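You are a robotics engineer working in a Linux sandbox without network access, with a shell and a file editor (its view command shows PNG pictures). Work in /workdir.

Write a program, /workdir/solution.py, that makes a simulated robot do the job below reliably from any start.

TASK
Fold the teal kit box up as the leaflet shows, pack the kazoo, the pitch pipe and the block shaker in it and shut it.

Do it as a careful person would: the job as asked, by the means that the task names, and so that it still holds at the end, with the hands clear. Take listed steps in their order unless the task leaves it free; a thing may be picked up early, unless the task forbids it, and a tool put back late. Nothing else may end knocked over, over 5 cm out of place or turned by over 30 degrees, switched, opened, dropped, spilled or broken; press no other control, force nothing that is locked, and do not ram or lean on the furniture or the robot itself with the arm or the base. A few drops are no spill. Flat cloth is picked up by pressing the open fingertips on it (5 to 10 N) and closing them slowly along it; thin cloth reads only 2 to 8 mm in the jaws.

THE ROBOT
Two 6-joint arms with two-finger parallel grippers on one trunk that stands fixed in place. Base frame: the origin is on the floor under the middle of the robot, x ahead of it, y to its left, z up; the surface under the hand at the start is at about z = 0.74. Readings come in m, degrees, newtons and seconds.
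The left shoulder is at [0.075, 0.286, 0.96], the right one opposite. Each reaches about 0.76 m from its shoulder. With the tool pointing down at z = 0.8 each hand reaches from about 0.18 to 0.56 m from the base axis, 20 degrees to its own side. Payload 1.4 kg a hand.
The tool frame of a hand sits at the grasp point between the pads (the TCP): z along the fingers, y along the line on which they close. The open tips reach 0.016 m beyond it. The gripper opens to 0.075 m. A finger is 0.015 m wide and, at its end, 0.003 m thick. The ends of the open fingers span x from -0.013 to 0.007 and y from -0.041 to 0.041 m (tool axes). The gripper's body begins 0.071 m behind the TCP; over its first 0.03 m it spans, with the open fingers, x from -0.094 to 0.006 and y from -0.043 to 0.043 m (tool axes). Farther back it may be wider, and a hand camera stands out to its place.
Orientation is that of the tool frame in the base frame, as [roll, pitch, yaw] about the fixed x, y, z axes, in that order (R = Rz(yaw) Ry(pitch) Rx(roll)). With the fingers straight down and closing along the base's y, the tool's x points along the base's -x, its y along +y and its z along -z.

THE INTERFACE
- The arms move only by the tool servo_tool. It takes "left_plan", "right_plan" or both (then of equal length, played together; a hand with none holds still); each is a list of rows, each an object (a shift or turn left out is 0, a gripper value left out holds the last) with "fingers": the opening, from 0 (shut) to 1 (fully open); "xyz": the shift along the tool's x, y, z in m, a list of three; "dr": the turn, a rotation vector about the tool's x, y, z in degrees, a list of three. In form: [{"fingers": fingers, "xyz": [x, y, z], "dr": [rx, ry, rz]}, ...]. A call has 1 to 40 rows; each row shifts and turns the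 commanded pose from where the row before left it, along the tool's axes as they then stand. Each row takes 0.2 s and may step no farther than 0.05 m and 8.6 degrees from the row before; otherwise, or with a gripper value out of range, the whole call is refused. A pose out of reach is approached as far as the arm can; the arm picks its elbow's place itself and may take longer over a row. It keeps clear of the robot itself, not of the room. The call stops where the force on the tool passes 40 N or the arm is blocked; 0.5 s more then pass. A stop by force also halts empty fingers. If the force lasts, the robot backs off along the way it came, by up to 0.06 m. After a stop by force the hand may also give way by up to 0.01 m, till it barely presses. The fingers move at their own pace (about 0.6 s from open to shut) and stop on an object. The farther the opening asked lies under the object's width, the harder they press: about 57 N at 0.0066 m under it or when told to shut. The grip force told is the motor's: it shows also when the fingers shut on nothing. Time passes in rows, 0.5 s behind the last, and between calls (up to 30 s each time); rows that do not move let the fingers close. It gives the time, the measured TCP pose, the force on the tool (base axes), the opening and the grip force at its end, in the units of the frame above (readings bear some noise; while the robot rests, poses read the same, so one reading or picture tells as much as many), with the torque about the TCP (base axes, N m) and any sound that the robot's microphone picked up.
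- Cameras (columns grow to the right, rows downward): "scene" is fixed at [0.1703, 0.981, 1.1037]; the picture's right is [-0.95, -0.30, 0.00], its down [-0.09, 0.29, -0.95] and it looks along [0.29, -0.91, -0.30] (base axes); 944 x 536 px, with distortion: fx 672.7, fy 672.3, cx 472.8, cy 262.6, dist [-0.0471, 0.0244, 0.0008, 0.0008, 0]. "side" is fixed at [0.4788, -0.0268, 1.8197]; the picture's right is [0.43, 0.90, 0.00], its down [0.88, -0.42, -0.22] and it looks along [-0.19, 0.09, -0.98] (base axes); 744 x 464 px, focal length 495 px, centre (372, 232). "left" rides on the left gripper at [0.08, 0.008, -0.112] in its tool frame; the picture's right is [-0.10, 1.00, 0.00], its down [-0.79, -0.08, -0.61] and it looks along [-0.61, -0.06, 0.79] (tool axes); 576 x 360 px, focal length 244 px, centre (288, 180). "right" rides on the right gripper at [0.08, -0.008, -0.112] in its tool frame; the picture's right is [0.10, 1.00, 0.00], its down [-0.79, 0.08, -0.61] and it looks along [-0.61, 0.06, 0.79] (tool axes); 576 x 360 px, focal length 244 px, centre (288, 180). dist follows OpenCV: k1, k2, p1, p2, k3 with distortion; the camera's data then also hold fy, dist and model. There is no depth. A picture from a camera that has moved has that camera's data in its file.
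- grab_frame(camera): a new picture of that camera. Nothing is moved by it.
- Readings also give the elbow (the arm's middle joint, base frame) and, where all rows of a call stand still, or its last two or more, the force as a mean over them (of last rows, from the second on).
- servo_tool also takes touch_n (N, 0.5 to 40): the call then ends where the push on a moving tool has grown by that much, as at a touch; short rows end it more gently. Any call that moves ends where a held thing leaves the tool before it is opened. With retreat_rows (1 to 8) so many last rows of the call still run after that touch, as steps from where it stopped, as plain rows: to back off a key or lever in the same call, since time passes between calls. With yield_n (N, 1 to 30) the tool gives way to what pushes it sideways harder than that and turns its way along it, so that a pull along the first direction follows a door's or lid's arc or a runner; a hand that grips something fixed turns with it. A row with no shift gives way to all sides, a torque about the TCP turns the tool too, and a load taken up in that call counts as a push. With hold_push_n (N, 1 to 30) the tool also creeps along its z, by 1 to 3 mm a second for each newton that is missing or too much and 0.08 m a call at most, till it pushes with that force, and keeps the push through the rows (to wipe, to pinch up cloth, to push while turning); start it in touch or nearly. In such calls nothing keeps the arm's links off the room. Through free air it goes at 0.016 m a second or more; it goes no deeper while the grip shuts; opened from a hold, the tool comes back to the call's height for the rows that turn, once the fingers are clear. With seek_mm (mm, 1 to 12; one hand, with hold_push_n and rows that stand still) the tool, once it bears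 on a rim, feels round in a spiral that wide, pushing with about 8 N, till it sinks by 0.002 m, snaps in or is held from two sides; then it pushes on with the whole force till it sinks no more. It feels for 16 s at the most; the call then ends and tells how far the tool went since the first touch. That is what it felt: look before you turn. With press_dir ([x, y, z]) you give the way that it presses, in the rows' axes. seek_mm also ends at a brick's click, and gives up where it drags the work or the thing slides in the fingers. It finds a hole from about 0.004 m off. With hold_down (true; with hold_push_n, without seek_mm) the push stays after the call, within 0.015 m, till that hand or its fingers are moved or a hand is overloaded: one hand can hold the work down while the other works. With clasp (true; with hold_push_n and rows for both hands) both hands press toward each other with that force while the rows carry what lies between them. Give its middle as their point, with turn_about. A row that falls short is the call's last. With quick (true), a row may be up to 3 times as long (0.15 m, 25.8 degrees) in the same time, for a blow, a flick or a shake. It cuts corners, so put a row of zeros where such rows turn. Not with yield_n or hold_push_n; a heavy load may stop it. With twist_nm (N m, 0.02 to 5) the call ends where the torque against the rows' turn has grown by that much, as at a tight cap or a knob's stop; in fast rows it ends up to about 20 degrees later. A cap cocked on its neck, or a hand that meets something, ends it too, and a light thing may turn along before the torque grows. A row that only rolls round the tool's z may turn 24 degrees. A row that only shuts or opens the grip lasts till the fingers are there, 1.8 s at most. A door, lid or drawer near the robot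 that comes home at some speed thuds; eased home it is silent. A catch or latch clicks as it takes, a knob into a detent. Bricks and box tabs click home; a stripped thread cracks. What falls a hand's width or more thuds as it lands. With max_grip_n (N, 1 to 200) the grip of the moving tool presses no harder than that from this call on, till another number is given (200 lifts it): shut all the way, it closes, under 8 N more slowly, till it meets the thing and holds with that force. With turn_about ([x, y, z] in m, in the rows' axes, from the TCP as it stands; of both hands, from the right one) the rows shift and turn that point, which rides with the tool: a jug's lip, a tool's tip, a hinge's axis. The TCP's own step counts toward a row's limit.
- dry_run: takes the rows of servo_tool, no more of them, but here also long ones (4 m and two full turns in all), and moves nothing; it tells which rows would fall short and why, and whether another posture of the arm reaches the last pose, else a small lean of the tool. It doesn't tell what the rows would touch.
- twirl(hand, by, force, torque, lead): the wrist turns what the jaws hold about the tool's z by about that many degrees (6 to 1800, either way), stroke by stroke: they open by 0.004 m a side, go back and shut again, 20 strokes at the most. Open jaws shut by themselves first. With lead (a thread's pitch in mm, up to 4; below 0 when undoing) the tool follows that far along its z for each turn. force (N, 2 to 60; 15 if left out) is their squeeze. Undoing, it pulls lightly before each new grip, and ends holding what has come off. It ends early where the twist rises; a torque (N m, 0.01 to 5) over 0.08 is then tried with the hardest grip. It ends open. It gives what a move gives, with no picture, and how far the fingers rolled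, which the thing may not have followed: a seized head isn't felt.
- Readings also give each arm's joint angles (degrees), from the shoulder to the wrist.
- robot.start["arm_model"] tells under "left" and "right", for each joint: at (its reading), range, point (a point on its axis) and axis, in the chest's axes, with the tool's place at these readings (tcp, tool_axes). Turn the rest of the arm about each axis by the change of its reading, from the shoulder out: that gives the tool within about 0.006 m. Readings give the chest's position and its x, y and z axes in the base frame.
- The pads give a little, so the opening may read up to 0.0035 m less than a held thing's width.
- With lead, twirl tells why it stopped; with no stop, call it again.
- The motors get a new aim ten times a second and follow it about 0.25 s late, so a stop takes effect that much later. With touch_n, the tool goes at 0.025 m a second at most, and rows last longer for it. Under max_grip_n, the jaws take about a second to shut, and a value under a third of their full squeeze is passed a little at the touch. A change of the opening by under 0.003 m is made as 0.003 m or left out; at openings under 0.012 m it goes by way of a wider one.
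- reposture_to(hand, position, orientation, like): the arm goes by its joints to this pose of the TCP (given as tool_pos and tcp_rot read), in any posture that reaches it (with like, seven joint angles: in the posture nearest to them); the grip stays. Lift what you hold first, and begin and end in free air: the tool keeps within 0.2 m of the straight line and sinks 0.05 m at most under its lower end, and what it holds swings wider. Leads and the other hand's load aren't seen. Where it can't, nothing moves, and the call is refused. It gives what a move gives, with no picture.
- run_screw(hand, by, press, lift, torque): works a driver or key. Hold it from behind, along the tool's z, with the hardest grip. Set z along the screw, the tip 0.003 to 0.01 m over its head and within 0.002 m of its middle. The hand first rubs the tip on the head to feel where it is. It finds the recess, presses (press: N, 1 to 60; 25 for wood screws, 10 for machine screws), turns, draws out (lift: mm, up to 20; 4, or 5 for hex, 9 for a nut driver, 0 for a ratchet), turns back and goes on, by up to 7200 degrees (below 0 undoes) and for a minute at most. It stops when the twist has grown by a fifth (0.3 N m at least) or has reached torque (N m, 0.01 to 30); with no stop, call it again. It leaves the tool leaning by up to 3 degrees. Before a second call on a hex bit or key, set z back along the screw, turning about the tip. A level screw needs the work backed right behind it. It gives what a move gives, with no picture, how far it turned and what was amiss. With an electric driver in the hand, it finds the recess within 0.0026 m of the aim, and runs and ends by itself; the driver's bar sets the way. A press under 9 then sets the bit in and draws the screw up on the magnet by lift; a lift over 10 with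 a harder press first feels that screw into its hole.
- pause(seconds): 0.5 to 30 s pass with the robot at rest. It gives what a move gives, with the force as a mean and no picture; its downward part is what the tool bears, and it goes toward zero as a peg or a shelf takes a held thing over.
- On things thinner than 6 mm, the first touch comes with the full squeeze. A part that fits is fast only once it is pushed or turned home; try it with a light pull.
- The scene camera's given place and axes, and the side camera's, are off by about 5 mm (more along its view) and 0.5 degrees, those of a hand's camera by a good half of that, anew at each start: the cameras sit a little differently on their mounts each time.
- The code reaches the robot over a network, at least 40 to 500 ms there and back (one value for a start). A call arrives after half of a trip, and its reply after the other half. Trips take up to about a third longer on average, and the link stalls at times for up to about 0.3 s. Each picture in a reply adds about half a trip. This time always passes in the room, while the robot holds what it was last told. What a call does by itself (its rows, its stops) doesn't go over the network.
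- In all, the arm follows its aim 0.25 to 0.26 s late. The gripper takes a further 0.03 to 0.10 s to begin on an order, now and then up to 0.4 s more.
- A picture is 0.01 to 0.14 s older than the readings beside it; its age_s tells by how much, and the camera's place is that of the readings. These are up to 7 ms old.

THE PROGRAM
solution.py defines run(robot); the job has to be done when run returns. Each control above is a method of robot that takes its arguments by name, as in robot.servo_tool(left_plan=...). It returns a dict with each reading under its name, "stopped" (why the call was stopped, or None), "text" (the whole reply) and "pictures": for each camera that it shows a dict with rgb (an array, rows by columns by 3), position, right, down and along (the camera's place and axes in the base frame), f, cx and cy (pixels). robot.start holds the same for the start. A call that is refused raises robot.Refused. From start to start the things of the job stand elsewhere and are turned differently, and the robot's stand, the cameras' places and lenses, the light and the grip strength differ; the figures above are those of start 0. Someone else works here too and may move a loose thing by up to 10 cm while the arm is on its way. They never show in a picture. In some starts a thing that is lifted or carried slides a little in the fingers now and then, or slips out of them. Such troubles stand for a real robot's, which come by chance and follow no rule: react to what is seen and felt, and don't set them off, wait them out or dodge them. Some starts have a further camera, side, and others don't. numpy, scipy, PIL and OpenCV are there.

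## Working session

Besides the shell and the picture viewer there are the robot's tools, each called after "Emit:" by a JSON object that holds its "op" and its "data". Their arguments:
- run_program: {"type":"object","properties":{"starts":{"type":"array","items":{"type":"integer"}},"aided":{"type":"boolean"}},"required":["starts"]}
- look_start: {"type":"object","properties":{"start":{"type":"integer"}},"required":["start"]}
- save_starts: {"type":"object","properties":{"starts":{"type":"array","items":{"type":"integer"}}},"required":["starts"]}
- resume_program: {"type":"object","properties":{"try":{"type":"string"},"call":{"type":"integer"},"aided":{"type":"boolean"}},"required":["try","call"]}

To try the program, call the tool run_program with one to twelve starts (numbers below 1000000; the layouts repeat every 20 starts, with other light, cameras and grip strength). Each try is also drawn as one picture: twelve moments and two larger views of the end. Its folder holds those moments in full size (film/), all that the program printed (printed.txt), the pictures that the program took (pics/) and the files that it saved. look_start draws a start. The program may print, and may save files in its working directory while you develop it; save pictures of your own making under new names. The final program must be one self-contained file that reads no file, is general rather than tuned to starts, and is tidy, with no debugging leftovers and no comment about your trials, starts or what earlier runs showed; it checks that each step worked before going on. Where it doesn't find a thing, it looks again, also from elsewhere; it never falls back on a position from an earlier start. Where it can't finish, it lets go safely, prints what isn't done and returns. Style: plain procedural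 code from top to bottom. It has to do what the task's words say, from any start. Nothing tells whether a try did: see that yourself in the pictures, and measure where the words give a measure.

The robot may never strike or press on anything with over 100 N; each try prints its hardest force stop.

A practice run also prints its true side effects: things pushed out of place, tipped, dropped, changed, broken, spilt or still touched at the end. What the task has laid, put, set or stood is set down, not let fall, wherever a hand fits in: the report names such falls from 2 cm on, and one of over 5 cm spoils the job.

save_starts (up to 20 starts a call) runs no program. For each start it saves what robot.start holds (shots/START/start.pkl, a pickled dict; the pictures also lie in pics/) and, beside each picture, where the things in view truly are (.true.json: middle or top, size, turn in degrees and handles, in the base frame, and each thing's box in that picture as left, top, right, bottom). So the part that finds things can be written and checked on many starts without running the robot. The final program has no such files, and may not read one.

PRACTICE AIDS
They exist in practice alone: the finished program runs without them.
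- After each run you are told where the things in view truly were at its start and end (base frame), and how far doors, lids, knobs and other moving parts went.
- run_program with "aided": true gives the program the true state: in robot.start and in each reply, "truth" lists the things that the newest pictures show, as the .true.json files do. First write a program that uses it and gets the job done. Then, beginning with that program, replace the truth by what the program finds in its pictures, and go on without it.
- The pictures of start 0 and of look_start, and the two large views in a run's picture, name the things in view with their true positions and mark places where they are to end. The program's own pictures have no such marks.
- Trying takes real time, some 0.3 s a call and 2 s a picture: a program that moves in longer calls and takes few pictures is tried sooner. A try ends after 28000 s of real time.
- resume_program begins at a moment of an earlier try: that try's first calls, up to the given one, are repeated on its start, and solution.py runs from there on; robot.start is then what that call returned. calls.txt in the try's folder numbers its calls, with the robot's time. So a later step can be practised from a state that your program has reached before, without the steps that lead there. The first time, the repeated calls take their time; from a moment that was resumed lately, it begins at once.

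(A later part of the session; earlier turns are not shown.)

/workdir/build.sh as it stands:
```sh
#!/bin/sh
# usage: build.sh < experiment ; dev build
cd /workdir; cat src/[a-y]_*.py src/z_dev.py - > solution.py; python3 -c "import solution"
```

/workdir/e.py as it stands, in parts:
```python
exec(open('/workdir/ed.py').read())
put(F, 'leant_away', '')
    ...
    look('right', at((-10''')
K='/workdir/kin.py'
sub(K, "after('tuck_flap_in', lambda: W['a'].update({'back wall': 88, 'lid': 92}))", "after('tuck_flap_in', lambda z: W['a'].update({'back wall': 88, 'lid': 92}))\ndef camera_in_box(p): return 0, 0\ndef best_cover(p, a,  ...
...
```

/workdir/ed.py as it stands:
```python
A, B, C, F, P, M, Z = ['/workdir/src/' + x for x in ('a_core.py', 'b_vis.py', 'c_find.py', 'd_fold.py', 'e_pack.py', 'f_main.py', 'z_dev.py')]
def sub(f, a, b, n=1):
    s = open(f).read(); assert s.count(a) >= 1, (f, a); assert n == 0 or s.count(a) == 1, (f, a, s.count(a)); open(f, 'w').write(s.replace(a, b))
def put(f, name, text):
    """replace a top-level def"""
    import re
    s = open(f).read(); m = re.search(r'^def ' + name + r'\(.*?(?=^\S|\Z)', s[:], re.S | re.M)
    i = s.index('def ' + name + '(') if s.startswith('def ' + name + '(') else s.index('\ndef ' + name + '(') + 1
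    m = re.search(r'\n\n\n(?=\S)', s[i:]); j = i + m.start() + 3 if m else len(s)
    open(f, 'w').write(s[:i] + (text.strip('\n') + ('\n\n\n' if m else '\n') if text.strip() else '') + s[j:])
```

```bash
cd /workdir && cat src/c_find.py src/f_main.py src/z_dev.py
```

```text
# ---------------------------------------------------------------- finding things

# Length and width of each instrument, and the heights between which its colour shows, in mm.
ITEMS = {'pitch pipe': (52, 52, (16, 18)), 'kazoo': (108, 22, (0, 13)), 'block shaker': (70, 34, (0, 30))}
SHAPES = {**ITEMS, 'kazoo cap': (21, 21, (16, 24))}


def from_above(picture, layer, centre, half, step, height):
    """A picture's layer redrawn on a level plane (mm), rows along x and columns along y; 0 where it isn't seen."""
    x, y = np.meshgrid(*(c + np.arange(-h, h + 1, step) for c, h in np.broadcast(centre, half)), indexing='ij')
    points = np.stack([x, y, np.full(x.shape, height)], -1) * MM + TABLE_Z * UP
    p, R = camera_pose(picture)
    pixels = project(picture, p, R, points).astype(np.float32)
    return cv2.remap(layer * picture['usable'], pixels, None, cv2.INTER_LINEAR) * ((points - p) @ R[:, 2] > 0.03)


def match_shape(pictures, layers, outlines, yaws, centre, half, step, height):
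    """Score (1 at best), x, y and yaw at which a flat shape covers the layers' evidence and its surroundings don't."""
    total = sum(from_above(picture, layer, centre, half, step, height) for picture, layer in zip(pictures, layers))
    seen = sum(from_above(picture, 1, centre, half, step, height) for picture in pictures)
    evidence = (total / np.maximum(seen, 1)).astype(np.float32)
    size = max(np.linalg.norm(outline, axis=1).max() for outline in outlines)
    band = int(np.ceil((8 + size / 20) / step))
    radius = int(size / step) + band + 2
    best = (-1, 0, 0, 0)
    for yaw in yaws:
        shape = np.zeros((2 * radius + 1, 2 * radius + 1), np.float32)
        for outline in outlines:
            corners = (outline @ turn([0, 0, yaw])[:2, :2].T)[:, ::-1] / step + radius
            cv2.fillPoly(shape, [np.round(corners * 16).astype(np.int32)], 1, shift=4)
        ring = cv2.dilate(shape, cv2.getStructuringElement(cv2.MORPH_ELLIPSE, (2 * band + 1, 2 * band + 1))) - shape
        inside, around = (cv2.filter2D(evidence, -1, part / part.sum(), borderType=cv2.BORDER_CONSTANT) for part in (shape, ring))
        scores = np.minimum(inside, -around) / 2 + (inside - around) / 4
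        place = np.subtract(centre, half) + step * np.array(np.unravel_index(scores.argmax(), scores.shape))
        best = max(best, (scores.max(), *place, yaw))
    return best


def find_box(pictures):
    """Search the whole table for the box's outline; put the estimate there, and tell if it was found."""
    outlines = [on_panel(name, np.c_[panel[3], np.zeros(len(panel[3]))])[:, :2] for name, panel in PANELS.items()]
    score, *place = match_shape(pictures, [picture['teal'] for picture in pictures], outlines,
                                range(-60, 61, 3), (400, 100), 600, 5, CARD)
    if score > 0.3:
        S['est'][BOX] = place
        box_may_have_moved(15, 4)
    return score > 0.3


def measure_box(picture, creases=()):
    """Fit the box near where it last stood, or else wherever the picture shows it; tell if that worked."""
    box_may_have_moved(3, 1)
    known = S['est'].copy(), S['cov'].copy()
    if fit_box(picture, creases) or (find_box([picture]) and fit_box(picture, creases)):
        return True
    S['est'], S['cov'] = known
    return False


def look(hand, waypoint, *creases):
    """Look at the box from a waypoint, or failing that from places near it; measure its place and these creases."""
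    side = 1 if hand == 'left' else -1
    for shift in ((0, 0, 0), (-10, 25, 50), (-20, -25, 100), (-30, 60, 20)):
        p = waypoint[0] + np.array(shift) * [1, side, 1] * MM
        try:
            travel(hand, (p, leant(hand, [p], waypoint[1]), 75, NO_PUSH))
        except Failed:
            continue
        picture = grab(hand)
        if S['mounted'].count(hand) < 2 and learn_mount(picture):
            S['mounted'].append(hand)
        if measure_box(picture, creases):
            return picture
    raise Failed('the box does not look as it should')


def look_over_box():
    look('left', at((-10, 70, 140), aim(0)))


def hues(picture):
    """Logarithms of red over green and of green over blue, and the latter's value for the table's wood.

    The wood also tells the camera's colour cast, which is taken out of the red.
    """
    logs = np.log(cv2.GaussianBlur(picture['rgb'].astype(np.float32), (0, 0), 0.8) + 8)
    red, yellow = logs[..., 0] - logs[..., 1], logs[..., 1] - logs[..., 2]
    wood = (red > 0.03) & (red < 0.45) & (yellow > 0.18) & (yellow < 0.7)
    if not wood.any():
        return red, yellow, 0.35
    return red - np.median((red - 0.75 * yellow)[wood]) - 0.055, yellow, np.median(yellow[wood])


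def item_evidence(picture, name):
    """From -1 to 1, how far each pixel has the colour of this instrument."""
    red, yellow, wood = hues(picture)
    cap = cv2.morphologyEx((red - 0.55) / 0.1, cv2.MORPH_CLOSE, np.ones((21, 21)))
    if name == 'pitch pipe':
        margin = np.min([(0.6 * wood - yellow) / 0.06, (0.25 - abs(red)) / 0.08, (picture['green'] - 22) / 8], 0)
    elif name == 'block shaker':
        margin = np.min([red - 0.1, red - 0.75 * yellow - 0.05, yellow - 0.03, 1.3 - red], 0) / 0.06
    elif name == 'kazoo':
        around = cv2.medianBlur(np.clip(100 * yellow, 0, 255).astype(np.uint8), 61) / 100
        pale = np.minimum((yellow - around - 0.18) / 0.08, np.maximum((yellow - wood - 0.2) / 0.15, 0))   # under glare
        body = np.min([np.maximum((yellow - 0.9) / 0.2, pale), (0.6 - red) / 0.1, (red + 0.2) / 0.1], 0)
        margin = np.maximum(body, np.minimum(cap, 0))
    else:
        margin = cap
    return np.clip(margin, -1, 1).astype(np.float32)


def footprint(name):
    """An instrument's outline, lengthwise along x."""
    circle = [(np.cos(a), np.sin(a)) for a in np.linspace(0, 2 * np.pi, 24)]
    corners = {'kazoo': [(1, 1), (0, 1), (-1, 0.4), (-1, -0.4), (0, -1), (1, -1)],
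               'block shaker': [(1, 1), (-1, 1), (-1, -1), (1, -1)]}
    return np.array(corners.get(name, circle)) * SHAPES[name][:2] / 2


def shadow(name, picture, xy, yaw):
    """The outline, about its middle, of the piece of table that an instrument at this place hides from a camera."""
    eye = camera_pose(picture)[0] / MM - [*xy, TABLE_Z / MM]
    outline = footprint(name) @ turn([0, 0, yaw])[:2, :2].T
    points = [eye[:2] + (outline - eye[:2]) * eye[2] / (eye[2] - height) for height in SHAPES[name][2]]
    return cv2.convexHull(np.concatenate(points).astype(np.float32))[:, 0]


def spot_item(name, pictures, centre, half, step):
    """x, y (mm) and yaw of an instrument within half of centre, or None.

    It is sought as a flat shape and then fitted as a solid. The kazoo's red cap tells its middle, and tells
    it from other yellow things where its shape is in doubt.
    """
    span = {'kazoo': 360, 'block shaker': 180}.get(name, 1)
    layers = [item_evidence(picture, name) for picture in pictures]
    rough, *xy, _ = match_shape(pictures, layers, [footprint(name)], range(0, span, 6), centre, half, step, np.mean(SHAPES[name][2]))
    score, *place = max(match_shape([picture], [layer], [shadow(name, picture, xy, yaw)], [0], xy, 130, 1.5, 0)[:3] + (yaw,)
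                        for picture, layer in zip(pictures, layers) for yaw in range(0, span, 3))
    if rough < 0.2 or max(rough, score) < 0.42 or np.linalg.norm(np.subtract(place[:2], xy)) > 45:
        return None
    if name == 'kazoo':
        cap = spot_item('kazoo cap', pictures, place[:2], 75, 1.5)
        if cap is not None:
            place[:2] = cap[:2]
        elif score < 0.5:
            return None
    return np.array(place, float)


def look_down_on(hand, x, y, yaw):
    """A picture of the table round a place (mm), with the fingers shut so that they hide little of it."""
    p = np.array([x, y, 220]) * MM + TABLE_Z * UP
    travel(hand, (p, leant(hand, [p], aim(yaw)), 0, NO_PUSH))
    return grab(hand)


def survey(names, shift=0):
    """Look over the table on the right, with the views shifted by so much, for these instruments; tell the pictures."""
    views = (310, -260, 30), (460, -180, 0), (470, -260, -60), (400, -70, -60), (270, -70, -30), (300, -200, -60)
    pictures = [look_down_on('right', x, y + shift, yaw + shift / 3) for x, y, yaw in views]
    S['items'].update({name: spot_item(name, pictures, (474, -200), (276, 321), 3) for name in names})
    return pictures


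def bare_table(pictures, centre, half, step):
    """A map round a place (mm) of where any of the pictures shows the table's wood."""
    bare = 0
    for picture in pictures:
        red, yellow, wood = hues(picture)
        wooden = (yellow > 0.5 * wood) & (yellow < 0.85) & (red > 0) & (red < 0.75 * yellow + 0.04)
        bare = np.maximum(bare, from_above(picture, wooden.astype(np.float32), centre, half, step, 0))
    return bare


def bare_spots(pictures):
    """Places (mm) in easy reach of the right hand that have nothing near but instruments, the handiest first."""
    centre, half, step = np.array([410, -290]), 180, 5
    places = centre - half + step * np.moveaxis(np.indices((2 * half // step + 1,) * 2), 0, -1)
    bare = bare_table(pictures, centre, half, step)
    for name, place in S['items'].items():
        if place is not None:
            bare[np.linalg.norm(places - place[:2], axis=2) < ITEMS[name][0] / 2 + 25] = 1
    roomy = (cv2.blur(bare, (23, 25)) > 0.93) & (abs(places - centre) <= [80, 100]).all(2)
    return sorted(places[roomy], key=lambda spot: np.linalg.norm(spot - [370, -210]))


def free_table_beyond(pictures):
    """How far from the robot (x, mm) the table is bare behind the blank, where the leaflet stands."""
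    origin, axes = box_frame()
    blank = (origin / MM + RIM @ axes.T)[:, 0].max()
    free = bare_table(pictures, (blank, origin[1] / MM), 120, 2)[65:].mean(1) > 0.7
    return blank + 10 + 2 * np.argmin(np.r_[free, False])


# ---------------------------------------------------------------- the job

# Views from which each hand learns its arm's offsets: shift from the box's middle (mm), and orientation.
VIEWS = {'left': [((-20, 60, 170), aim(0)), ((0, 100, 110), aim(-70)), ((0, 20, 100), aim(55))],
         'right': [((-10, -70, 170), aim(30)), ((0, -90, 100), aim(90, (15, 0))), ((-20, -100, 100), aim(0, (10, 10)))]}


def get_bearings():
    """Find the blank, learn from it where the hands truly are, and find the instruments and the free table."""
    pictures = [grab(camera) for camera in S['robot'].start['pictures']]
    park('right')
    for xy in ((330, 250), (330, 20), (450, 150), None):
        if find_box(pictures):
            break
        if xy is None:
            raise Failed('the box is not to be seen')
        pictures.append(look_down_on('left', *xy, 0))
    middle = np.array([np.clip(S['est'][BOX][0], 320, 420), S['est'][BOX][1], 0])
    for hand, views in VIEWS.items():
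        pictures = [look(hand, ((middle + shift) * MM + TABLE_Z * UP, R)) for shift, R in views]
        if hand == 'left':
            S['room'] = free_table_beyond(pictures)
            park('left')
    survey(list(ITEMS))


def let_go():
    """Put back what the right hand carries, open both hands and take them out of the way."""
    for hand in reversed(HANDS):
        with suppress(Failed):
            if hand == 'right' and S['source'] and gap_of(hand) > 10:
                set_down(*S['source'])
        with suppress(Failed):
            lift(hand, 120, min(75, gap_of(hand) + 20) if gap_of(hand) > 0.5 else None)
        try:
            park(hand)
        except Failed as why:
            print(f'The {hand} hand is not clear: {why}.')
    S['source'] = None
    box_may_have_moved(8, 3)


STEPS = [('find the box and the instruments', get_bearings),
         ('make room for the folding', make_room),
         ('fold the sides up', raise_sides),
         ('fold the front ears in', fold_front_ears),
         ('fold the back ears in', fold_back_ears),
         ('crease the inner wall', crease_inner_wall),
         ('fold the front wall up', raise_front_wall),
         ('lock the inner wall', lock_front_wall),
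         ("fold the lid's wings and flap up", raise_wings_and_flap),
         ('square the back ears', square_back_ears),
         ('fold the back wall up', raise_back_wall),
         ('pack the instruments', pack),
         ('shut the lid', shut)]


def run(robot):
    begin(robot)
    for number, (what, step) in enumerate(STEPS):
        for attempt in range(4):
            S['again'] = attempt > 0
            try:
                step()
                break
            except Failed as why:
                print(f'Trying to {what}: {why}.')
                let_go()
        else:
            print('Not done: ' + '; '.join(what for what, _ in STEPS[number:]) + '.')
            return
    print('The box is folded, packed and shut.')


# ---------------------------------------------------------------- DEV ONLY
import pickle, os, re, builtins, sys, time as _time
from PIL import Image
np.set_printoptions(precision=1, suppress=True, linewidth=200)
TN = {'left side': 'near side', 'right side': 'far side', 'left front ear': 'near front ear', 'right front ear': 'far front ear',
      'left back ear': 'near back ear', 'right back ear': 'far back ear', 'left lid wing': 'near wing', 'right lid wing': 'far wing'}
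SHORT = {'near side': 'nS', 'far side': 'fS', 'near front ear': 'nFE', 'far front ear': 'fFE', 'near back ear': 'nBE', 'far back ear': 'fBE',
         'front wall': 'FW', 'wall top': 'WT', 'inner wall': 'IW', 'back wall': 'BW', 'lid': 'L', 'near wing': 'nW', 'far wing': 'fW', 'lid flap': 'LF'}
D = {'n': 0, 'truth': {}, 'calls': 0, 'fresh': set(), 'last': {}, 't0': _time.time(), 'notes': []}
def log(*a, f='log.txt'):
    with open(f, 'a') as h: builtins.print(*a, file=h)
def print(*a): log('!!', *a)
def true_angles(): return {n: t['now'] for n, t in D['truth'].items() if 'now' in t}
def true_box():
    b = D['truth'].get('teal kit box'); return np.array([b['centre'][0] * 1000, b['centre'][1] * 1000, b['yaw']]) if b else np.full(3, np.nan)
def true_item(n):
    b = D['truth'].get(n); return np.array([b['centre'][0] * 1000, b['centre'][1] * 1000, b['yaw'] % 180, b['centre'][2] * 1000 - 740, b['tilt']]) if b else np.full(5, np.nan)
def angs(a): return ' '.join(f'{SHORT[n]}{v:.0f}' for n, v in a.items() if abs(v) > 0.5)
class Spy:
    def __init__(s, robot): s.r = robot; s.start = robot.start; s.Refused = robot.Refused; s.see(robot.start)
    def see(s, r):
        D['fresh'] = set()
        for t in r.get('truth') or []:
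            n = t['name'].replace('teal kit box ', ''); D['truth'][TN.get(n, n)] = t; D['fresh'].add(TN.get(n, n))
    def __getattr__(s, k):
        def f(**kw):
            r = getattr(s.r, k)(**kw)
            if k == 'dry_run':
                D['dry'] = D.get('dry', 0) + 1; D['calls'] += D.get('drycount', 1)
                if 'short' in r['text']: log('   dry', sys._getframe(3).f_code.co_name, r['text'][:170], f='trace.txt')
                return r
            D['calls'] += 1; s.see(r)
            if k == 'grab_frame': return r
            if 'out of reach' in r['text'] or r['stopped']: log('   TEXT', ' / '.join(l for l in r['text'].splitlines() if 'reach' in l or 'stop' in l)[:330])
            fr, chain = sys._getframe(1), []
            while fr and fr.f_code.co_name != 'run':
                if fr.f_code.co_name not in ('send', 'play', 'move', 'w', 'wait', '<listcomp>', '_look', '_pinch', 'exp', 'go'): chain.append(f'{fr.f_code.co_name}:{fr.f_lineno}')
                fr = fr.f_back
            keep_, S['reply'] = S['reply'], r
            a = true_angles(); ch = {n: v for n, v in a.items() if abs(v - D['last'].get(n, 0)) > 0.7}; D['last'].update(ch)
            hs = [h for h in HANDS if h + '_plan' in kw]
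            log(D['calls'], f"{r['time']:.0f}s", '<'.join(chain[:2]), '|', ' '.join(f'{SHORT[n]}{v:.0f}' for n, v in ch.items()), '| B', true_box(),
                *[f"| {h[0]}{tip_in_box(h)} g{gap_of(h):.1f}/{r[h + '_grasp_force']:.0f} F{(np.array(r[h + '_force']) @ box_frame()[1]).round()}" for h in hs],
                *[l for l in r['text'].splitlines() if 'heard' in l], r['stopped'] or '', f='trace.txt')
            if D.get('pinch') and k == 'servo_tool':
                ph, crease = 'left', D['pinch']; inward = np.cross([*PANELS[crease][2], 0.0], UP); y = box_frame()[1].T @ tip_pose(ph)[1][:, 1]
                i = (tip_in_box(ph) - [*PANELS[crease][1], 0]) @ inward + abs(y @ inward) * gap_of(ph) / 2
                if r[ph + '_force'][2] > 8: D['notes'].append(f"i{i:.0f} g{gap_of(ph):.0f} F{r[ph + '_force'][2]:.0f} A{a.get(crease, 0):.0f}" + (f"+{a.get('wall top', 0):.0f}" if crease == 'inner wall' else ''))
            S['reply'] = keep_
            for l in r['text'].splitlines():
                if 'heard' in l: log('   SOUND', l)
            return r
        return f
def say(tag='', hands=()):
    log(f"[{D['calls']} {S['reply']['time']:.0f}s real {_time.time() - D['t0']:.0f}] {tag} |", angs(true_angles()), '| box', true_box(),
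        *[f"| {h[0]} {tip_in_box(h)} g{gap_of(h):.1f}" for h in hands])
def overlay(c, p, R, ang, s=1.0):
    im = cv2.resize(c['rgb'], None, fx=s, fy=s, interpolation=cv2.INTER_CUBIC)
    for n, (A, t) in panel_frames(ang).items():
        o = np.array(PANELS[n][3]) @ A[:, :2].T + t + np.sign((p - t) @ A[:, 2]) * CARD / 2 * A[:, 2]
        cv2.polylines(im, [np.clip(((project(c, p, R, o) + .5) * s - .5) * 8, -1e5, 1e5).astype(np.int32)], True, (255, 0, 0), 1, cv2.LINE_AA, 3)
    return im
def shot(cam, tag=''):
    c = S['robot'].grab_frame(camera=cam)['pictures'][cam]; im = c['rgb']
    if cam not in HANDS:
        o, B = box_frame(); ctr = o + B @ [0, D.get('focus', 0), 0.05]; uv = project(c, c['position'], camera_axes(c), ctr); w = 0.27 * c['f'] / np.linalg.norm(ctr - c['position'])
        im = np.array(Image.fromarray(im).resize((640, 400), Image.BICUBIC) if w > 400 else Image.fromarray(im).crop((int(uv[0] - w), int(uv[1] - w * .625), int(uv[0] + w), int(uv[1] + w * .625))).resize((640, 400), Image.BICUBIC))
    keep(im, tag)
def keep(im, tag):
    os.makedirs('v', exist_ok=True); Image.fromarray(im).save(f"v/{D['calls']:03d}_{tag.replace(' ', '_')}.png")
def state(): return {k: v for k, v in S.items() if k != 'robot'}
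def dump(name):
    pickle.dump(({**state(), 'reply': {k: v for k, v in S['reply'].items() if k != 'pictures'}}, D), open(f'st_{name}.pkl', 'wb'))
def restore(robot, path):
    s, d = pickle.load(open(path, 'rb')); S.update({'loose': None, 'source': None, 'again': False, **s}); D.update(d, t0=_time.time()); S['robot'] = Spy(robot)
def slim(p): return {**{k: v for k, v in p.items() if k not in ('usable', 'level', 'share', 'green', 'teal', 'rgb')}, 'png': cv2.imencode('.png', p['rgb'])[1]}
def save_case(kind, obj):
    os.makedirs('c', exist_ok=True); D['n'] += 1; pickle.dump(obj, open(f"c/{kind}_{D['calls']:03d}_{D['n']}.pkl", 'wb'))
_fit_box, _spot_item, _pinch, _begin, _free, _let_go = fit_box, spot_item, pinch, begin, free_table_beyond, let_go
def fit_box(picture, creases=()):
    before = pickle.loads(pickle.dumps({k: S[k] for k in ('est', 'cov', 'angles', 'arm', 'loose')})); S['fit'] = None
    ok = _fit_box(picture, creases); f = S['fit']; a = true_angles()
    save_case('fit', dict(S=before, picture=slim(picture), creases=list(creases), angles=a, box=true_box(), ok=ok))
    log(f"  {D['calls']} fit {picture['hand'][0]} {'ok' if ok else 'BAD'}", *([f'{f[3]}/{f[5]} d{f[6][:3].round()}', ' '.join(f'{SHORT[c]}{f[2][c]:.0f}/{a.get(c, np.nan):.0f}(n{n})' for c, n in zip(creases, f[7]))] if f else []),
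        'box', S['est'][BOX].round(), 'err', (S['est'][BOX] - true_box()).round())
    return ok
def spot_item(name, pictures, centre, half, step):
    r = _spot_item(name, pictures, centre, half, step); t = true_item(name)
    if name not in ITEMS: return r
    save_case('spot', dict(S={k: S[k] for k in ('est', 'cov', 'angles', 'arm')}, pictures=[slim(p) for p in pictures], name=name, args=(centre, half, step), true=t))
    if r is not None or not np.abs(t[:2] - centre).max() > half: log(f"  {D['calls']} spot {name[:5]} n{len(pictures)}", r, 'true', t)
    return r
def pinch(name, *a):
    D['pinch'] = name; D['notes'] = []
    try: _pinch(name, *a)
    finally: D['pinch'] = None; log('     pinch', SHORT[name], ' | '.join(D['notes']), f"bias {S['landing'].get(name, 0):.0f}")
def begin(robot): _begin(Spy(robot))
_lid_opening = lid_opening
def lid_opening():
    r = _lid_opening(); a = true_angles(); log(f"  {D['calls']} LID open {r:.0f} true {180 - a['lid'] - a['back wall']:.1f} LF{a['lid flap']:.0f}"); return r
def free_table_beyond(pictures):
    r = _free(pictures); l = D['truth'].get('leaflet')
    save_case('free', dict(S={k: S[k] for k in ('est', 'cov', 'angles', 'arm')}, pictures=[slim(p) for p in pictures], leaflet=l))
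    log(f'  room {r:.0f}', l and (l['centre'], l['size'], l['yaw'])); return r
def let_go():
    say('FAILED', HANDS); shot('scene', 'failed'); _let_go()
def _wrap(i, step):
    def w():
        step(); say(f'== {i} {step.__name__}'); dump(str(i))
        if i >= 7: shot('scene', step.__name__); dump(str(i))
        log(f"   resume {i} at {D['calls']}")
    return w
STEPS = [(what, _wrap(i, step)) for i, (what, step) in enumerate(STEPS)]
_run = run
def go(robot, first=0, last=99, path=None):
    global STEPS, begin
    STEPS = STEPS[first:last + 1]
    if path: begin = lambda robot: restore(robot, path)
    _run(robot)
def run(robot):
    import traceback
    try: exp(robot)
    except Exception as e:
        log('ERR', repr(e), [f'{f.name}:{f.line[:70]}' for f in traceback.extract_tb(e.__traceback__)[1:]][-4:])
        try: say('end'); shot('scene', 'err')
        except Exception: pass
def same_start(run, step): return f"/workdir/runs/{run:03d}_start{os.getcwd().split('start')[-1]}/st_{step}.pkl"
```

```bash
cd /workdir && cat kin.py; cat spots.py
```

```text
# kinematic dry run of the whole job on the 20 layouts with perfect sensing
import pickle, sys, glob, json, traceback, numpy as np
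exec(''.join(open(f).read() for f in sorted(glob.glob('/workdir/src/[a-y]*.py'))))
def things(k):
    T = {}
    for f in glob.glob(f'/workdir/shots/{k}/pics/*.true.json'):
        d = json.load(open(f))
        for t in (d if isinstance(d, list) else d['things']): T[t['name']] = t
    return T
W = {}
class Kin:
    class Refused(Exception): pass
    def __init__(s, k): s.start = pickle.load(open(f'/workdir/shots/{k}/start.pkl', 'rb')); s.r = dict(s.start, stopped=None, text='', time=0); s.calls = 0
    def dry_run(s, **k): W['dry'] = W.get('dry', 0) + 1; return {'text': ''}
    def pause(s, seconds): s.r['time'] += seconds; s.calls += 1; return s.r
    def servo_tool(s, max_grip_n=None, **plans):
        s.calls += 1; r = dict(s.r)
        for key, rows in plans.items():
            h = key[:-5]; p = np.array(r[h + '_tool_pos']); R = Rotation.from_euler('xyz', r[h + '_tcp_rot'], degrees=True).as_matrix()
            for row in rows:
                if np.linalg.norm(row.get('xyz', 0)) > 0.05 or np.linalg.norm(row.get('dr', 0)) > 8.6: raise s.Refused(str(row))
                p = p + R @ row.get('xyz', [0, 0, 0]); R = R @ turn(row.get('dr', [0, 0, 0]))
                if 'fingers' in row: r[h + '_finger_gap'] = row['fingers'] * 0.075
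            r[h + '_tool_pos'] = p; r[h + '_tcp_rot'] = Rotation.from_matrix(R).as_euler('xyz', degrees=True); r[h + '_joint angles'] = np.insert(S['hand'][h]['q'], 2, 0)
            W['minr'] = min(W.get('minr', 9), p[0])
        r['time'] += 0.2 * len(rows) + 0.9; s.r = r; return r
FRICTION_LAG = FRICTION_LAG * 0; STIFFNESS = STIFFNESS * 100
def grab(hand): return None
def learn_mount(p): return True
def prepared(p, h=None): return p
def find_box(p): return True
def fit_box(p, creases=()):
    S['est'][BOX] = W['box']; S['angles'].update({c: W['a'].get(c, 0) for c in creases}); return True
def free_table_beyond(p):
    o, A = box_frame(); return (o / MM + RIM @ A.T)[:, 0].max() + W['gap']
def bare_table(p, c, half, step): return np.ones((2 * half // step + 1,) * 2, np.float32)
def spot_item(name, p, centre, half, step):
    v = S['items'].get(name); v = W['items'][name] if v is None else v
    return v if np.abs(v[:2] - centre).max() < half else None
def after(name, fn):
    f = globals()[name]
    def g(*a): r = f(*a); fn(*a); return r
    globals()[name] = g
def bump(c): W['a'][c] = {0: 30, 30: 76 if c != 'lid flap' else 65}.get(W['a'].get(c, 0), 92)
after('pinch', lambda n, *a: bump(n))
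after('sweep_ear', lambda n, p: W['a'].update({n: 92 if W['a'].get(n) else 80}))
after('slide_once', lambda g, s: (W.update(box=g.copy()), W['ev'].append(f'slide{g[:2].round()}')))
after('roll_inner_wall', lambda: S.update(clicks=2))
after('tuck_flap_in', lambda z: W['a'].update({'back wall': 88, 'lid': 92}))
def camera_in_box(p): return 0, 0
def best_cover(p, a, b, cr, c): return {k: W['a'].get(k, 0) for k in cr}
after('set_aside', lambda n: W['items'].update({n: S['items'][n]}) or W['ev'].append(f"aside {n[:4]}{S['items'][n].round()}"))
after('hover_over', lambda n: W.update(w=ITEMS[n][1]))
def close_on(hand, n):
    if n == 25: W['a']['back wall'] = 40
    g = W['w'] if n == 18 else 2.5; send({hand: [{'fingers': g / 75}]}); return g
_tipped = tipped
def tipped(h, w):
    Q = _tipped(h, w); a = turn_of(Q)[1]
    if abs(a) > 1: W['ev'].append(f'tip{a:.0f}')
    return Q
def print(*a): W['ev'].append(' '.join(map(str, a)))
import builtins
for k in map(int, sys.argv[2:] or range(20)):
    T = things(k); b = T['teal kit box']; W.clear()
    W.update(box=np.array([b['centre'][0] * 1000, b['centre'][1] * 1000, b['yaw']]), a={}, ev=[], gap=float(sys.argv[1]),
             items={n: np.array([T[n]['centre'][0] * 1000, T[n]['centre'][1] * 1000, T[n]['yaw'] % 180]) if n in T else np.array([400, -330., 0]) for n in ITEMS})
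    r = Kin(k); _b = begin
    def begin(robot, _b=_b): _b(robot); S['est'][BOX] = W['box']
    try: run(r)
    except Exception: builtins.print(traceback.format_exc()[-700:])
    begin = _b
    builtins.print(k, r.calls, f"{r.r['time']:.0f}s x>{W['minr']:.3f} dry{W.get('dry', 0)}", '; '.join(W['ev']).replace('The box is folded, packed and shut.', 'OK'))
exec(open('/workdir/cases.py').read())
import sys
from multiprocessing import Pool
cv2.setNumThreads(1)
_m=match_shape; L={}
def match_shape(*a): r=_m(*a); L['r'].append(r); return r
def one(f):
    c=load(f); L['r']=[]; g=spot_item(c['name'],c['pictures'],*c['args']); r=np.array(max(L['r'][1:])); r[3]=g[2] if g is not None else np.nan; t=c['true']; L['rough']=L['r'][0][0]
    return f.split('runs/')[1].replace('/c/spot','').replace('start','')[:-4],c['name'],len(c['pictures']),c['args'][1],r[0],r[1:3]-t[:2],(r[3]-t[2]+90)%180-90,np.abs(t[:2]-c['args'][0]).max()<c['args'][1],round(float(L['rough']),2)
fs=[f for p in sys.argv[1:] for f in sorted(glob.glob(f'/workdir/runs/{p}/c/spot_*'))]
fs=[f for f in fs if len(pickle.load(open(f,'rb'))['S']['est'])==33]
R=Pool(2).map(one,fs)
for n in ITEMS:
    tp=sorted([r for r in R if r[1]==n and np.linalg.norm(r[5])<35],key=lambda r:r[4]); fp=sorted([r for r in R if r[1]==n and not np.linalg.norm(r[5])<35],key=lambda r:-r[4])
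    print(n,len(tp),len(fp),'missed',[(r[0],r[3]) for r in fp if r[7]][:6])
    print('  low ',[(r[0],r[2],r[3],round(float(r[4]),2),r[8]) for r in tp[:5]]); print('  fp  ',[(r[0],r[2],r[3],round(float(r[4]),2),r[8]) for r in fp[:4]])
    if n!='pitch pipe': print('  yaw close',np.round(sorted(abs(r[6]) for r in tp if r[3]==150)[-6:]),'far',np.round(sorted(abs(r[6]) for r in tp if r[3]>150)[-6:]))
```

```bash
cd /workdir && python3 - <<'E'
exec(open('/workdir/ed.py').read())
sub(Z, "not np.abs(t[:2] - centre).max() > half", "not (np.abs(t[:2] - centre) > half).any()")
sub('/workdir/kin.py', "np.abs(v[:2] - centre).max() < half", "(np.abs(v[:2] - centre) < half).all()")
sub('/workdir/spots.py', "np.abs(t[:2]-c['args'][0]).max()<c['args'][1]", "(np.abs(t[:2]-c['args'][0])<c['args'][1]).all()")
sub('/workdir/spots.py', "len(c['pictures']),c['args'][1],", "len(c['pictures']),np.max(c['args'][1]),")
E
time python3 kin.py 40 $(seq 0 19)
```

```text
0 459 1614s x>0.242 dry60 aside pitc[ 370. -210.   16.]; aside bloc[ 365. -305.    9.]; slide[365. 100.]; slide[360.  40.]; slide[378.  40.]; OK
1 492 1718s x>0.223 dry138 slide[317. 100.]; slide[341. 100.]; slide[334. 100.]; slide[349.  40.]; slide[329.  40.]; slide[361.  40.]; aside kazo[ 370. -210.  -13.]; aside pitc[ 370. -210.   11.]; OK
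2 439 1559s x>0.249 dry46 aside bloc[ 370. -210.   17.]; slide[365. 100.]; slide[360.  40.]; slide[378.  40.]; OK
3 469 1651s x>0.209 dry103 slide[324. 100.]; slide[348. 100.]; slide[341. 100.]; slide[356.  40.]; slide[336.  40.]; slide[368.  40.]; aside kazo[ 405. -250.   12.]; OK
4 442 1564s x>0.249 dry57 slide[365. 100.]; slide[360.  40.]; slide[378.  40.]; aside kazo[ 370. -210.  -24.]; OK
5 448 1595s x>0.217 dry61 aside pitc[ 370. -210.   15.]; slide[347. 100.]; slide[365. 100.]; slide[360.  40.]; slide[378.  40.]; OK
6 462 1629s x>0.249 dry59 aside kazo[ 370. -210.   11.]; slide[365. 100.]; slide[360.  40.]; slide[378.  40.]; aside bloc[ 370. -210.  -30.]; OK
7 466 1649s x>0.238 dry85 aside kazo[ 370. -210.    5.]; slide[330. 100.]; slide[354. 100.]; slide[347. 100.]; slide[360.  40.]; slide[342.  40.]; slide[374.  40.]; OK
8 459 1611s x>0.249 dry60 aside kazo[ 370. -210.    7.]; aside pitc[ 365. -305.   10.]; slide[365. 100.]; slide[360.  40.]; slide[378.  40.]; OK
9 443 1576s x>0.242 dry51 slide[365. 100.]; slide[360.  40.]; slide[378.  40.]; aside kazo[ 370. -210.    6.]; OK
10 460 1615s x>0.249 dry63 aside bloc[ 370. -210.   15.]; aside pitc[ 365. -305.    8.]; slide[365. 100.]; slide[360.  40.]; slide[378.  40.]; OK
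11 442 1568s x>0.249 dry60 slide[365. 100.]; slide[360.  40.]; slide[378.  40.]; aside kazo[ 355. -210.  -11.]; OK
12 459 1618s x>0.249 dry68 aside pitc[ 400. -210.    5.]; aside bloc[ 365. -300.    9.]; slide[365. 100.]; slide[360.  40.]; slide[378.  40.]; OK
13 410 1480s x>0.242 dry39 slide[360.  40.]; slide[378.  40.]; OK
14 439 1566s x>0.249 dry50 aside pitc[ 370. -235.    4.]; slide[365. 100.]; slide[360.  40.]; slide[378.  40.]; OK
15 465 1617s x>0.240 dry71 slide[365. 100.]; slide[360.  40.]; slide[378.  40.]; aside pitc[ 370. -210.    9.]; aside bloc[ 370. -210.    5.]; OK
16 492 1700s x>0.199 dry136 slide[322. 100.]; slide[346. 100.]; slide[339. 100.]; slide[354.  40.]; slide[334.  40.]; slide[366.  40.]; aside kazo[ 330. -210.   17.]; aside pitc[ 330. -210.    4.]; OK
17 439 1566s x>0.249 dry54 aside pitc[ 370. -210.   15.]; slide[365. 100.]; slide[360.  40.]; slide[378.  40.]; OK
18 439 1562s x>0.249 dry44 aside bloc[ 435. -310.    6.]; slide[365. 100.]; slide[360.  40.]; slide[378.  40.]; OK
19 419 1524s x>0.249 dry35 slide[365. 100.]; slide[360.  40.]; slide[378.  40.]; OK
real	1m38.143s
user	1m38.213s
sys	0m0.055s
```

```bash
cd /workdir && cat src/a_core.py
```

```text
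import re
from contextlib import suppress
from itertools import product

import cv2
import numpy as np
from scipy.ndimage import map_coordinates
from scipy.spatial.transform import Rotation

HANDS = ('left', 'right')
MM = 0.001
TABLE_Z = 0.74
JOINTS = [0, 1, 3, 4, 5, 6]                               # the six real joints among the seven readings
FRICTION_LAG = np.array([0.25, 0.8, 0.35, 0.25, 0.4, 0.35])  # degrees by which a moving joint trails its aim
STIFFNESS = np.array([70, 68, 70, 16, 10, 10.0])          # N m per radian by which a joint is held off its aim
SAG = np.array([0, 0.05, 0.1, 0.25, 0.03, 0])             # degrees of unread give per N m of weight
ERRORS = np.array([1, 1, 1.5, 2.5, 2.2, 3.5, 3, 3, 3, 0.3, 0.3, 0.3, 3, 3, 3])   # usual sizes of an arm's part of est
TIP = np.array([0, 0, 0.018])                             # fingertip in the tool frame
ROOT = np.array([-0.087, 0, -0.057])                      # corner of the fingers' broad roots
HAND_CORNERS = [np.array(corner) * MM for corner in product((-94, 100), (-50, 50), (-90, -200))]  # from the fingertips
UP = np.array([0, 0, 1.0])
NO_PUSH = np.zeros(3)
WORK_X, FRONT_Y, LID_Y = 365, 100, 40                     # mm: where the box is slid to fold its front, and then its lid

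# What the program knows. est holds, per hand, six joint offsets (degrees), the camera's shift (mm) and
# turn (degrees) on its mount and the shift (mm) of the arm's base, and then the box's x, y (mm) and yaw (degrees).
S = {}
CAL = {'left': slice(0, 15), 'right': slice(15, 30)}
BOX = slice(30, 33)


class Failed(Exception):
    """A step could not be done."""


class Stopped(Failed):
    """A move was stopped by a jolt, or because the fingers lost touch with what was between them."""


# ---------------------------------------------------------------- geometry

def turn(v):
    """Rotation matrix of a rotation vector given in degrees."""
    return cv2.Rodrigues(np.radians(np.asarray(v, float)))[0]


def turn_of(R):
    """Rotation vector, in degrees, of a rotation matrix."""
    return Rotation.from_matrix(R).as_rotvec(degrees=True)


def unit(v):
    v = np.asarray(v, float)
    return v / np.linalg.norm(v)


def aim(yaw, lean=(0, 0)):
    """Tool orientation: fingers down, camera looking towards yaw, then turned about x and y by lean."""
    return turn([lean[0], lean[1], 0]) @ turn([0, 0, yaw]) @ np.diag([-1.0, 1, -1])


def box_frame(place=None):
    """Origin (middle of the box's floor, on the table) and axes of the box; its +y points to the lid."""
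    x, y, yaw = S['est'][BOX] if place is None else place
    return np.array([x * MM, y * MM, TABLE_Z]), turn([0, 0, yaw])


def at(xyz, R, fingers=None, push=(0, 0, 0)):
    """A waypoint from the fingertips' place (mm), orientation, opening (mm) and push (N) in the box's frame."""
    origin, axes = box_frame()
    return origin + axes @ np.asarray(xyz, float) * MM, axes @ R, fingers, axes @ push


# ---------------------------------------------------------------- arms

def load_arm(start, hand):
    model = start['arm_model'][hand]
    chest, axes = np.array(start['chest position']), np.array(start['chest axes']).T
    return {'at': np.array(model['at'])[JOINTS], 'range': np.array(model['range'])[JOINTS],
            'point': np.array(model['point'])[JOINTS] @ axes.T + chest,
            'axis': np.array([axes @ unit(model['axis'][j]) for j in JOINTS]),
            'tcp': axes @ model['tcp'] + chest,
            'R': Rotation.from_matrix(axes @ np.array(model['tool_axes']).T).as_matrix()}


def forward(hand, q):
    """TCP position and orientation, and the joints' points and axes, at the joint angles q."""
    arm = S['arm'][hand]
    R, t, points, axes = np.eye(3), np.zeros(3), [], []
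    for point, axis, angle in zip(arm['point'], arm['axis'], q - arm['at']):
        points.append(R @ point + t)
        axes.append(R @ axis)
        Q = turn(axis * angle)
        t, R = R @ (point - Q @ point) + t, R @ Q
    return R @ arm['tcp'] + t, R @ arm['R'], np.array(points), np.array(axes)


def inverse(hand, p, R, q, limits=None):
    """Joint angles near q for a TCP pose, and by how much (m) they miss it."""
    limits = S['arm'][hand]['range'] + [-2, 2] if limits is None else limits
    q = np.array(q, float)
    for _ in range(40):
        here, axes_here, points, axes = forward(hand, q)
        miss = np.r_[p - here, 0.1 * np.radians(turn_of(R @ axes_here.T))]
        if np.linalg.norm(miss) < 2e-5:
            break
        J = np.r_[np.cross(axes, here - points).T, 0.1 * axes.T]
        J *= np.where(J.T @ miss < 0, q > limits[:, 0], q < limits[:, 1])   # a joint at its end can't help
        step = np.degrees(np.linalg.solve(J.T @ J + 1e-5 * np.eye(6), J.T @ miss))
        q = np.clip(q + step * min(1, 15 / (abs(step).max() + 1e-9)), limits[:, 0], limits[:, 1])
    return q, np.linalg.norm(miss)


def offsets(hand, q, est=None):
    """True joint angles less the read ones: a fixed part and the give under the arm's weight."""
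    p, R, points, axes = forward(hand, q)
    weights = [((points[1] + points[2]) / 2, 13, 2), ((points[2] + points[3]) / 2, 10, 3),
               (points[4], 5, 4), (p + R @ [-0.044, 0, -0.12], 10, 6)]
    torque = np.zeros(6)
    for where, newtons, joints in weights:
        arms = where - points[:joints]
        torque[:joints] += newtons * (arms[:, 0] * axes[:joints, 1] - arms[:, 1] * axes[:joints, 0])
    return (S['est'] if est is None else est)[CAL[hand]][:6] + SAG * torque


def true_forward(hand, q, est=None):
    """Like forward, but where the arm truly stands at the joint readings q."""
    p, R, points, axes = forward(hand, q + offsets(hand, q, est))
    shift = (S['est'] if est is None else est)[CAL[hand]][12:] * MM
    return p + shift, R, points + shift, axes


def read_pose(hand):
    reply = S['reply']
    return (np.array(reply[hand + '_tool_pos']),
            Rotation.from_euler('xyz', reply[hand + '_tcp_rot'], degrees=True).as_matrix())


def read_joints(hand):
    return inverse(hand, *read_pose(hand), np.array(S['reply'][hand + '_joint angles'])[JOINTS])[0]


def tip_pose(hand):
    """Where the fingertips truly are, in the base frame."""
    p, R = true_forward(hand, read_joints(hand))[:2]
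    return p + R @ TIP, R


def tip_in_box(hand):
    origin, axes = box_frame()
    return (tip_pose(hand)[0] - origin) @ axes / MM


def gap_of(hand):
    return S['reply'][hand + '_finger_gap'] / MM


def joints_for(hand, p, R, q):
    """The joint readings at which the fingertips truly have this pose."""
    tcp, shift = p - R @ TIP - S['est'][CAL[hand]][12:] * MM, offsets(hand, q)
    true, miss = inverse(hand, tcp, R, q + shift, S['arm'][hand]['range'] + shift[:, None] + [1.5, -1.5])
    return true - offsets(hand, true), miss


def take_up(hand):
    """Start counting the hand's commands from where it stands."""
    q = read_joints(hand)
    S['hand'][hand] = {'command': read_pose(hand), 'goal': tip_pose(hand), 'push': NO_PUSH, 'q': q,
                       'lead': np.zeros(6), 'travels': 0}


def resync(hand, gain):
    """In free air, take this share of the joints' error for an error in where the command lies; tell it as joint angles."""
    state = S['hand'][hand]
    aimed = state['q'] + FRICTION_LAG * state['lead'] + gain * (read_joints(hand) - state['q'])
    state['command'] = forward(hand, aimed)[:2]
    return aimed


def expect_errors(hand):
    """The joints may be off by degrees, but the base is then shifted so that the tool reads about true in front of it."""
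    arm = S['arm'][hand]
    q = inverse(hand, np.array([0.4, 0.9 * arm['point'][0][1], 0.85]), aim(0), arm['at'])[0]
    p, _, points, axes = forward(hand, q)
    effect = np.eye(15)
    effect[12:, :6] = -np.radians(np.cross(axes, p - points)).T / MM
    S['est'][CAL[hand]][12:] = effect[12:, :6] @ offsets(hand, q)
    S['cov'][CAL[hand], CAL[hand]] = effect @ np.diag(ERRORS ** 2) @ effect.T


def begin(robot):
    S.update(robot=robot, reply=robot.start, arm={hand: load_arm(robot.start, hand) for hand in HANDS}, hand={},
             bearing=dict.fromkeys(HANDS, TIP), est=np.zeros(33), cov=np.zeros((33, 33)), mounted=[],
             angles={}, landing={}, clicks=0, loose=None, items={}, source=None, flap_spot=316, again=False)
    for hand in HANDS:
        expect_errors(hand)
        take_up(hand)
    box_may_have_moved(30, 8)


def row_to(hand, q, fingers, longest=1):
    """The row that takes the hand's command towards the joint angles q, by at most so many times a row's limit."""
    state = S['hand'][hand]
    p0, R0 = state['command']
    p, R = forward(hand, q)[:2]
    shift, twist = R0.T @ (p - p0), turn_of(R0.T @ R)
    share = longest / max(longest, np.linalg.norm(shift) / 0.049, np.linalg.norm(twist) / 8.5)
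    row = {'xyz': (share * shift).tolist(), 'dr': (share * twist).tolist()}
    if fingers is not None:
        row['fingers'] = float(np.clip(fingers / 75, 0, 1))
    state['command'] = p0 + share * (p - p0), R0 @ turn(share * twist)
    return row


def step_to(hand, q, fingers, push):
    """The row to the joint angles q, with each joint aimed ahead by what friction and the push hold it back."""
    state = S['hand'][hand]
    p, R, points, axes = true_forward(hand, q)
    give = np.degrees(np.cross(axes, p + R @ S['bearing'][hand] - points) @ push / STIFFNESS)
    state['lead'] = np.clip(state['lead'] + (q - state['q']) / 0.2, -1, 1)
    state.update(q=q, goal=(p + R @ TIP, R), push=push)
    return row_to(hand, q + FRICTION_LAG * state['lead'] + give, fingers)


def solve(hand, poses):
    """Joint angles and openings along these fingertip poses; a hand that stands at a joint's end may stay there."""
    q, path = S['hand'][hand]['q'], []
    slack = 0.004 + joints_for(hand, *S['hand'][hand]['goal'], q)[1]
    for p, R, fingers, push in poses:
        q, miss = joints_for(hand, p, R, q)
        if miss > slack:
            raise Failed(f'the {hand} hand cannot reach {p.round(3).tolist()}')
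        path.append((q, fingers, push))
    return path


def play(paths, grip=None):
    """Send joint paths of equal length, 40 rows to a call."""
    for first in range(0, len(next(iter(paths.values()))), 40):
        send({hand: [step_to(hand, *row) for row in path[first:first + 40]] for hand, path in paths.items()}, grip)


def travel(hand, *waypoints):
    """Go through free air by the joints."""
    q0, path = S['hand'][hand]['q'], []
    for q, fingers, push in solve(hand, waypoints):
        n = int(np.ceil(max(np.linalg.norm((q - q0) * [1.2, 1.2, 1, 0, 0, 0]) / 3.5, abs(q - q0).sum() / 8, abs(q - q0).max() / 5.5, 0.1)))
        path += [(q0 + (q - q0) * i / n, fingers, push) for i in range(1, n + 1)]
        q0 = q
    play({hand: path})
    S['hand'][hand]['travels'] += 1
    resync(hand, max(0.2, 1 / S['hand'][hand]['travels']))


def move(step=30, angle=6, rest=0, grip=None, **paths):
    """Move one hand or both together through waypoints (position, orientation, opening in mm or None)."""
    legs = max(len(path) for path in paths.values())
    last = {hand: (*S['hand'][hand]['goal'], S['hand'][hand]['push']) for hand in paths}
    poses = {hand: [] for hand in paths}
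    for k in range(legs):
        ends = {hand: path[min(k, len(path) - 1)] for hand, path in paths.items()}
        turns = {hand: turn_of(last[hand][1].T @ ends[hand][1]) for hand in paths}
        n = int(np.ceil(max(max(np.linalg.norm(ends[hand][0] - last[hand][0]) / MM / step,
                                np.linalg.norm(turns[hand]) / angle,
                                np.linalg.norm(ends[hand][3] - last[hand][2]) / 3, 0.1) for hand in paths)))
        for hand, (p, R, fingers, push) in ends.items():
            p0, R0, push0 = last[hand]
            poses[hand] += [(p0 + (p - p0) * s, R0 @ turn(turns[hand] * s), fingers, push0 + (push - push0) * s)
                            for s in np.arange(1, n + 1) / n]
            last[hand] = p, R, push
    play({hand: solve(hand, poses[hand] + poses[hand][-1:] * rest) for hand in paths}, grip)


def insist(hand, waypoints, **how):
    """Move through waypoints, and go on after the stops that the springy card sets off."""
    for waypoint in waypoints:
        for _ in range(4):
            try:
                move(**how, **{hand: [waypoint]})
                break
            except Stopped:
                pass


def listen(reply):
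    """Keep a call's readings, and count the clicks that it heard."""
    S['reply'] = reply
    S['clicks'] += sum(line.count('click') for line in reply['text'].splitlines() if 'heard' in line)
    return reply


def send(rows, grip=None):
    """Make one call. A stop also takes the push off a hand that holds the box, so that is put on again."""
    limit = {} if grip is None else {'max_grip_n': grip}
    try:
        reply = listen(S['robot'].servo_tool(**{hand + '_plan': plan for hand, plan in rows.items()}, **limit))
        shortfalls = [float(metres) for metres in re.findall(r'short by ([\d.]+) m', reply['text'])]
        stop, trouble = reply['stopped'], max(shortfalls, default=0) > 0.012 and 'out of reach'
        for hand in rows:
            if f'{hand} hand out of reach' in reply['text']:   # the robot counts on from the turn that it has reached
                S['hand'][hand].update(command=(S['hand'][hand]['command'][0], read_pose(hand)[1]), travels=0)
    except S['robot'].Refused as why:
        stop, trouble = None, why
    if stop or trouble:
        pushes = {hand: S['hand'][hand]['push'] for hand in HANDS if stop and hand not in rows and holds(hand)}
        for hand in HANDS if stop else rows:
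            take_up(hand)
        for hand, push in pushes.items():
            move(**{hand: [(*S['hand'][hand]['goal'], None, push)]})
        raise (Stopped if stop else Failed)(f'a move was cut short ({stop or trouble})')


def wait(seconds):
    listen(S['robot'].pause(seconds=seconds))


def settle(hand):
    """In free air, trim the command till the fingertips stand as near their goal as the sticking joints allow."""
    state = S['hand'][hand]
    for _ in range(3):
        if np.linalg.norm(tip_pose(hand)[0] - state['goal'][0]) < 2.5 * MM:
            break
        error, aimed = state['q'] - read_joints(hand), resync(hand, 0.6)
        state['lead'] = np.where(abs(error) > 0.35, np.sign(error), state['lead'])
        change = state['q'] + FRICTION_LAG * state['lead'] - aimed
        send({hand: [row_to(hand, aimed + share * change, None) for share in (0.3, 0.6, 0.85, 1)]})


def close_on(hand, newtons):
    """Shut the fingers with this force, and tell the opening (mm) at which they stop."""
    for _ in range(3):
        before = gap_of(hand)
        try:
            send({hand: [{'fingers': 0}]}, newtons)
        except Stopped:
            continue
        if abs(gap_of(hand) - before) < 0.5:
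            break
    return gap_of(hand)


def outward(hand, p):
    """The level direction from the arm's base to a place."""
    return unit([*(p - S['arm'][hand]['point'][0])[:2], 0])


def clears_trunk(hand, p, R):
    """Whether the hand, as open as it is now, keeps clear of the robot's body in this pose; near it, the robot is asked."""
    if min((p + R @ corner)[0] for corner in HAND_CORNERS) > 0.24:
        return True
    state = S['hand'][hand]
    command, q = state['command'], joints_for(hand, p - [0.01, 0, 0.004], R, state['q'])[0]
    rows = [row_to(hand, state['q'] + (q - state['q']) * i / 9, 75, 10) for i in range(1, 10)]
    state['command'] = command
    return not re.search(r'short: row [\d, ]*9', S['robot'].dry_run(**{hand + '_plan': rows})['text'])


def reaches(hand, p, R):
    """Whether the arm takes this pose with room to spare, neither stretched nor cramped."""
    wrist = p - 0.2 * R[:, 2] - S['arm'][hand]['point'][0]
    return (np.linalg.norm(wrist[:2]) > 0.22
            and joints_for(hand, p + 0.012 * outward(hand, p), R, S['hand'][hand]['q'])[1] < 0.0005
            and clears_trunk(hand, p, R))


def leant(hand, places, R):
    """The orientation R, leant to or from the arm's base as little as lets it reach all these places."""
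    across = np.cross(outward(hand, np.mean(places, 0)), UP)
    for lean in sorted(range(-44, 70, 4), key=abs):
        if all(reaches(hand, p, turn(across * lean) @ R) for p in places):
            return turn(across * lean) @ R
    raise Failed(f'the {hand} hand cannot reach {places[0].round(3).tolist()}')


def tipped(hand, waypoints):
    """The least turn, about the line on which the fingers close, that brings these waypoints within reach."""
    for degrees in (0, -5, 5, -10, 10, -15, 15, -20, 20, -25, -30):
        if all(reaches(hand, p, R @ turn([0, degrees, 0])) for p, R, *_ in waypoints):
            return turn([0, degrees, 0])
    raise Failed(f'the {hand} hand cannot reach {waypoints[0][0].round(3).tolist()}')


def lift(hand, height=75, fingers=None):
    """Take the push off and go straight up till the fingertips are at least this high."""
    p, R = S['hand'][hand]['goal']
    above = np.r_[p[:2], max(p[2], TABLE_Z + height * MM)]
    insist(hand, [(p, R, fingers, NO_PUSH)], grip=200, rest=0 if fingers is None else 2)
    S['bearing'][hand] = TIP
    insist(hand, [(above, leant(hand, [above], R), fingers, NO_PUSH)], step=15)


def park(hand):
    """Take a hand up and out to its own side."""
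    side = 1 if hand == 'left' else -1
    if S['hand'][hand]['goal'][0][2] < TABLE_Z + 0.07:
        lift(hand, 90)
    travel(hand, (np.array([0.32, side * 0.42, 0.98]), aim(side * 15, (0, -10)), 0, NO_PUSH))


def holds(hand):
    return S['hand'][hand]['push'][2] < -5


def hold_down(hand, xyz, R, newtons=13):
    """Press the shut fingertips on a spot of the box, and leave them there."""
    places = [at(np.add(xyz, (0, 0, z)), R)[0] for z in (75, 10, 0)]
    R = leant(hand, places, at(xyz, R)[1])
    travel(hand, (places[0], R, 0, NO_PUSH))
    move(step=15, **{hand: [(places[1], R, 0, NO_PUSH)]})
    settle(hand)
    move(step=3, **{hand: [(places[2], R, 0, -push * UP) for push in (0, 1.5, 3, 3, 4.5, newtons)]})
```

```bash
cd /workdir && echo 'def exp(robot): go(robot)' | ./build.sh && rm -rf my/src_v14 && cp -r src my/src_v14
```

```text
(no output)
```

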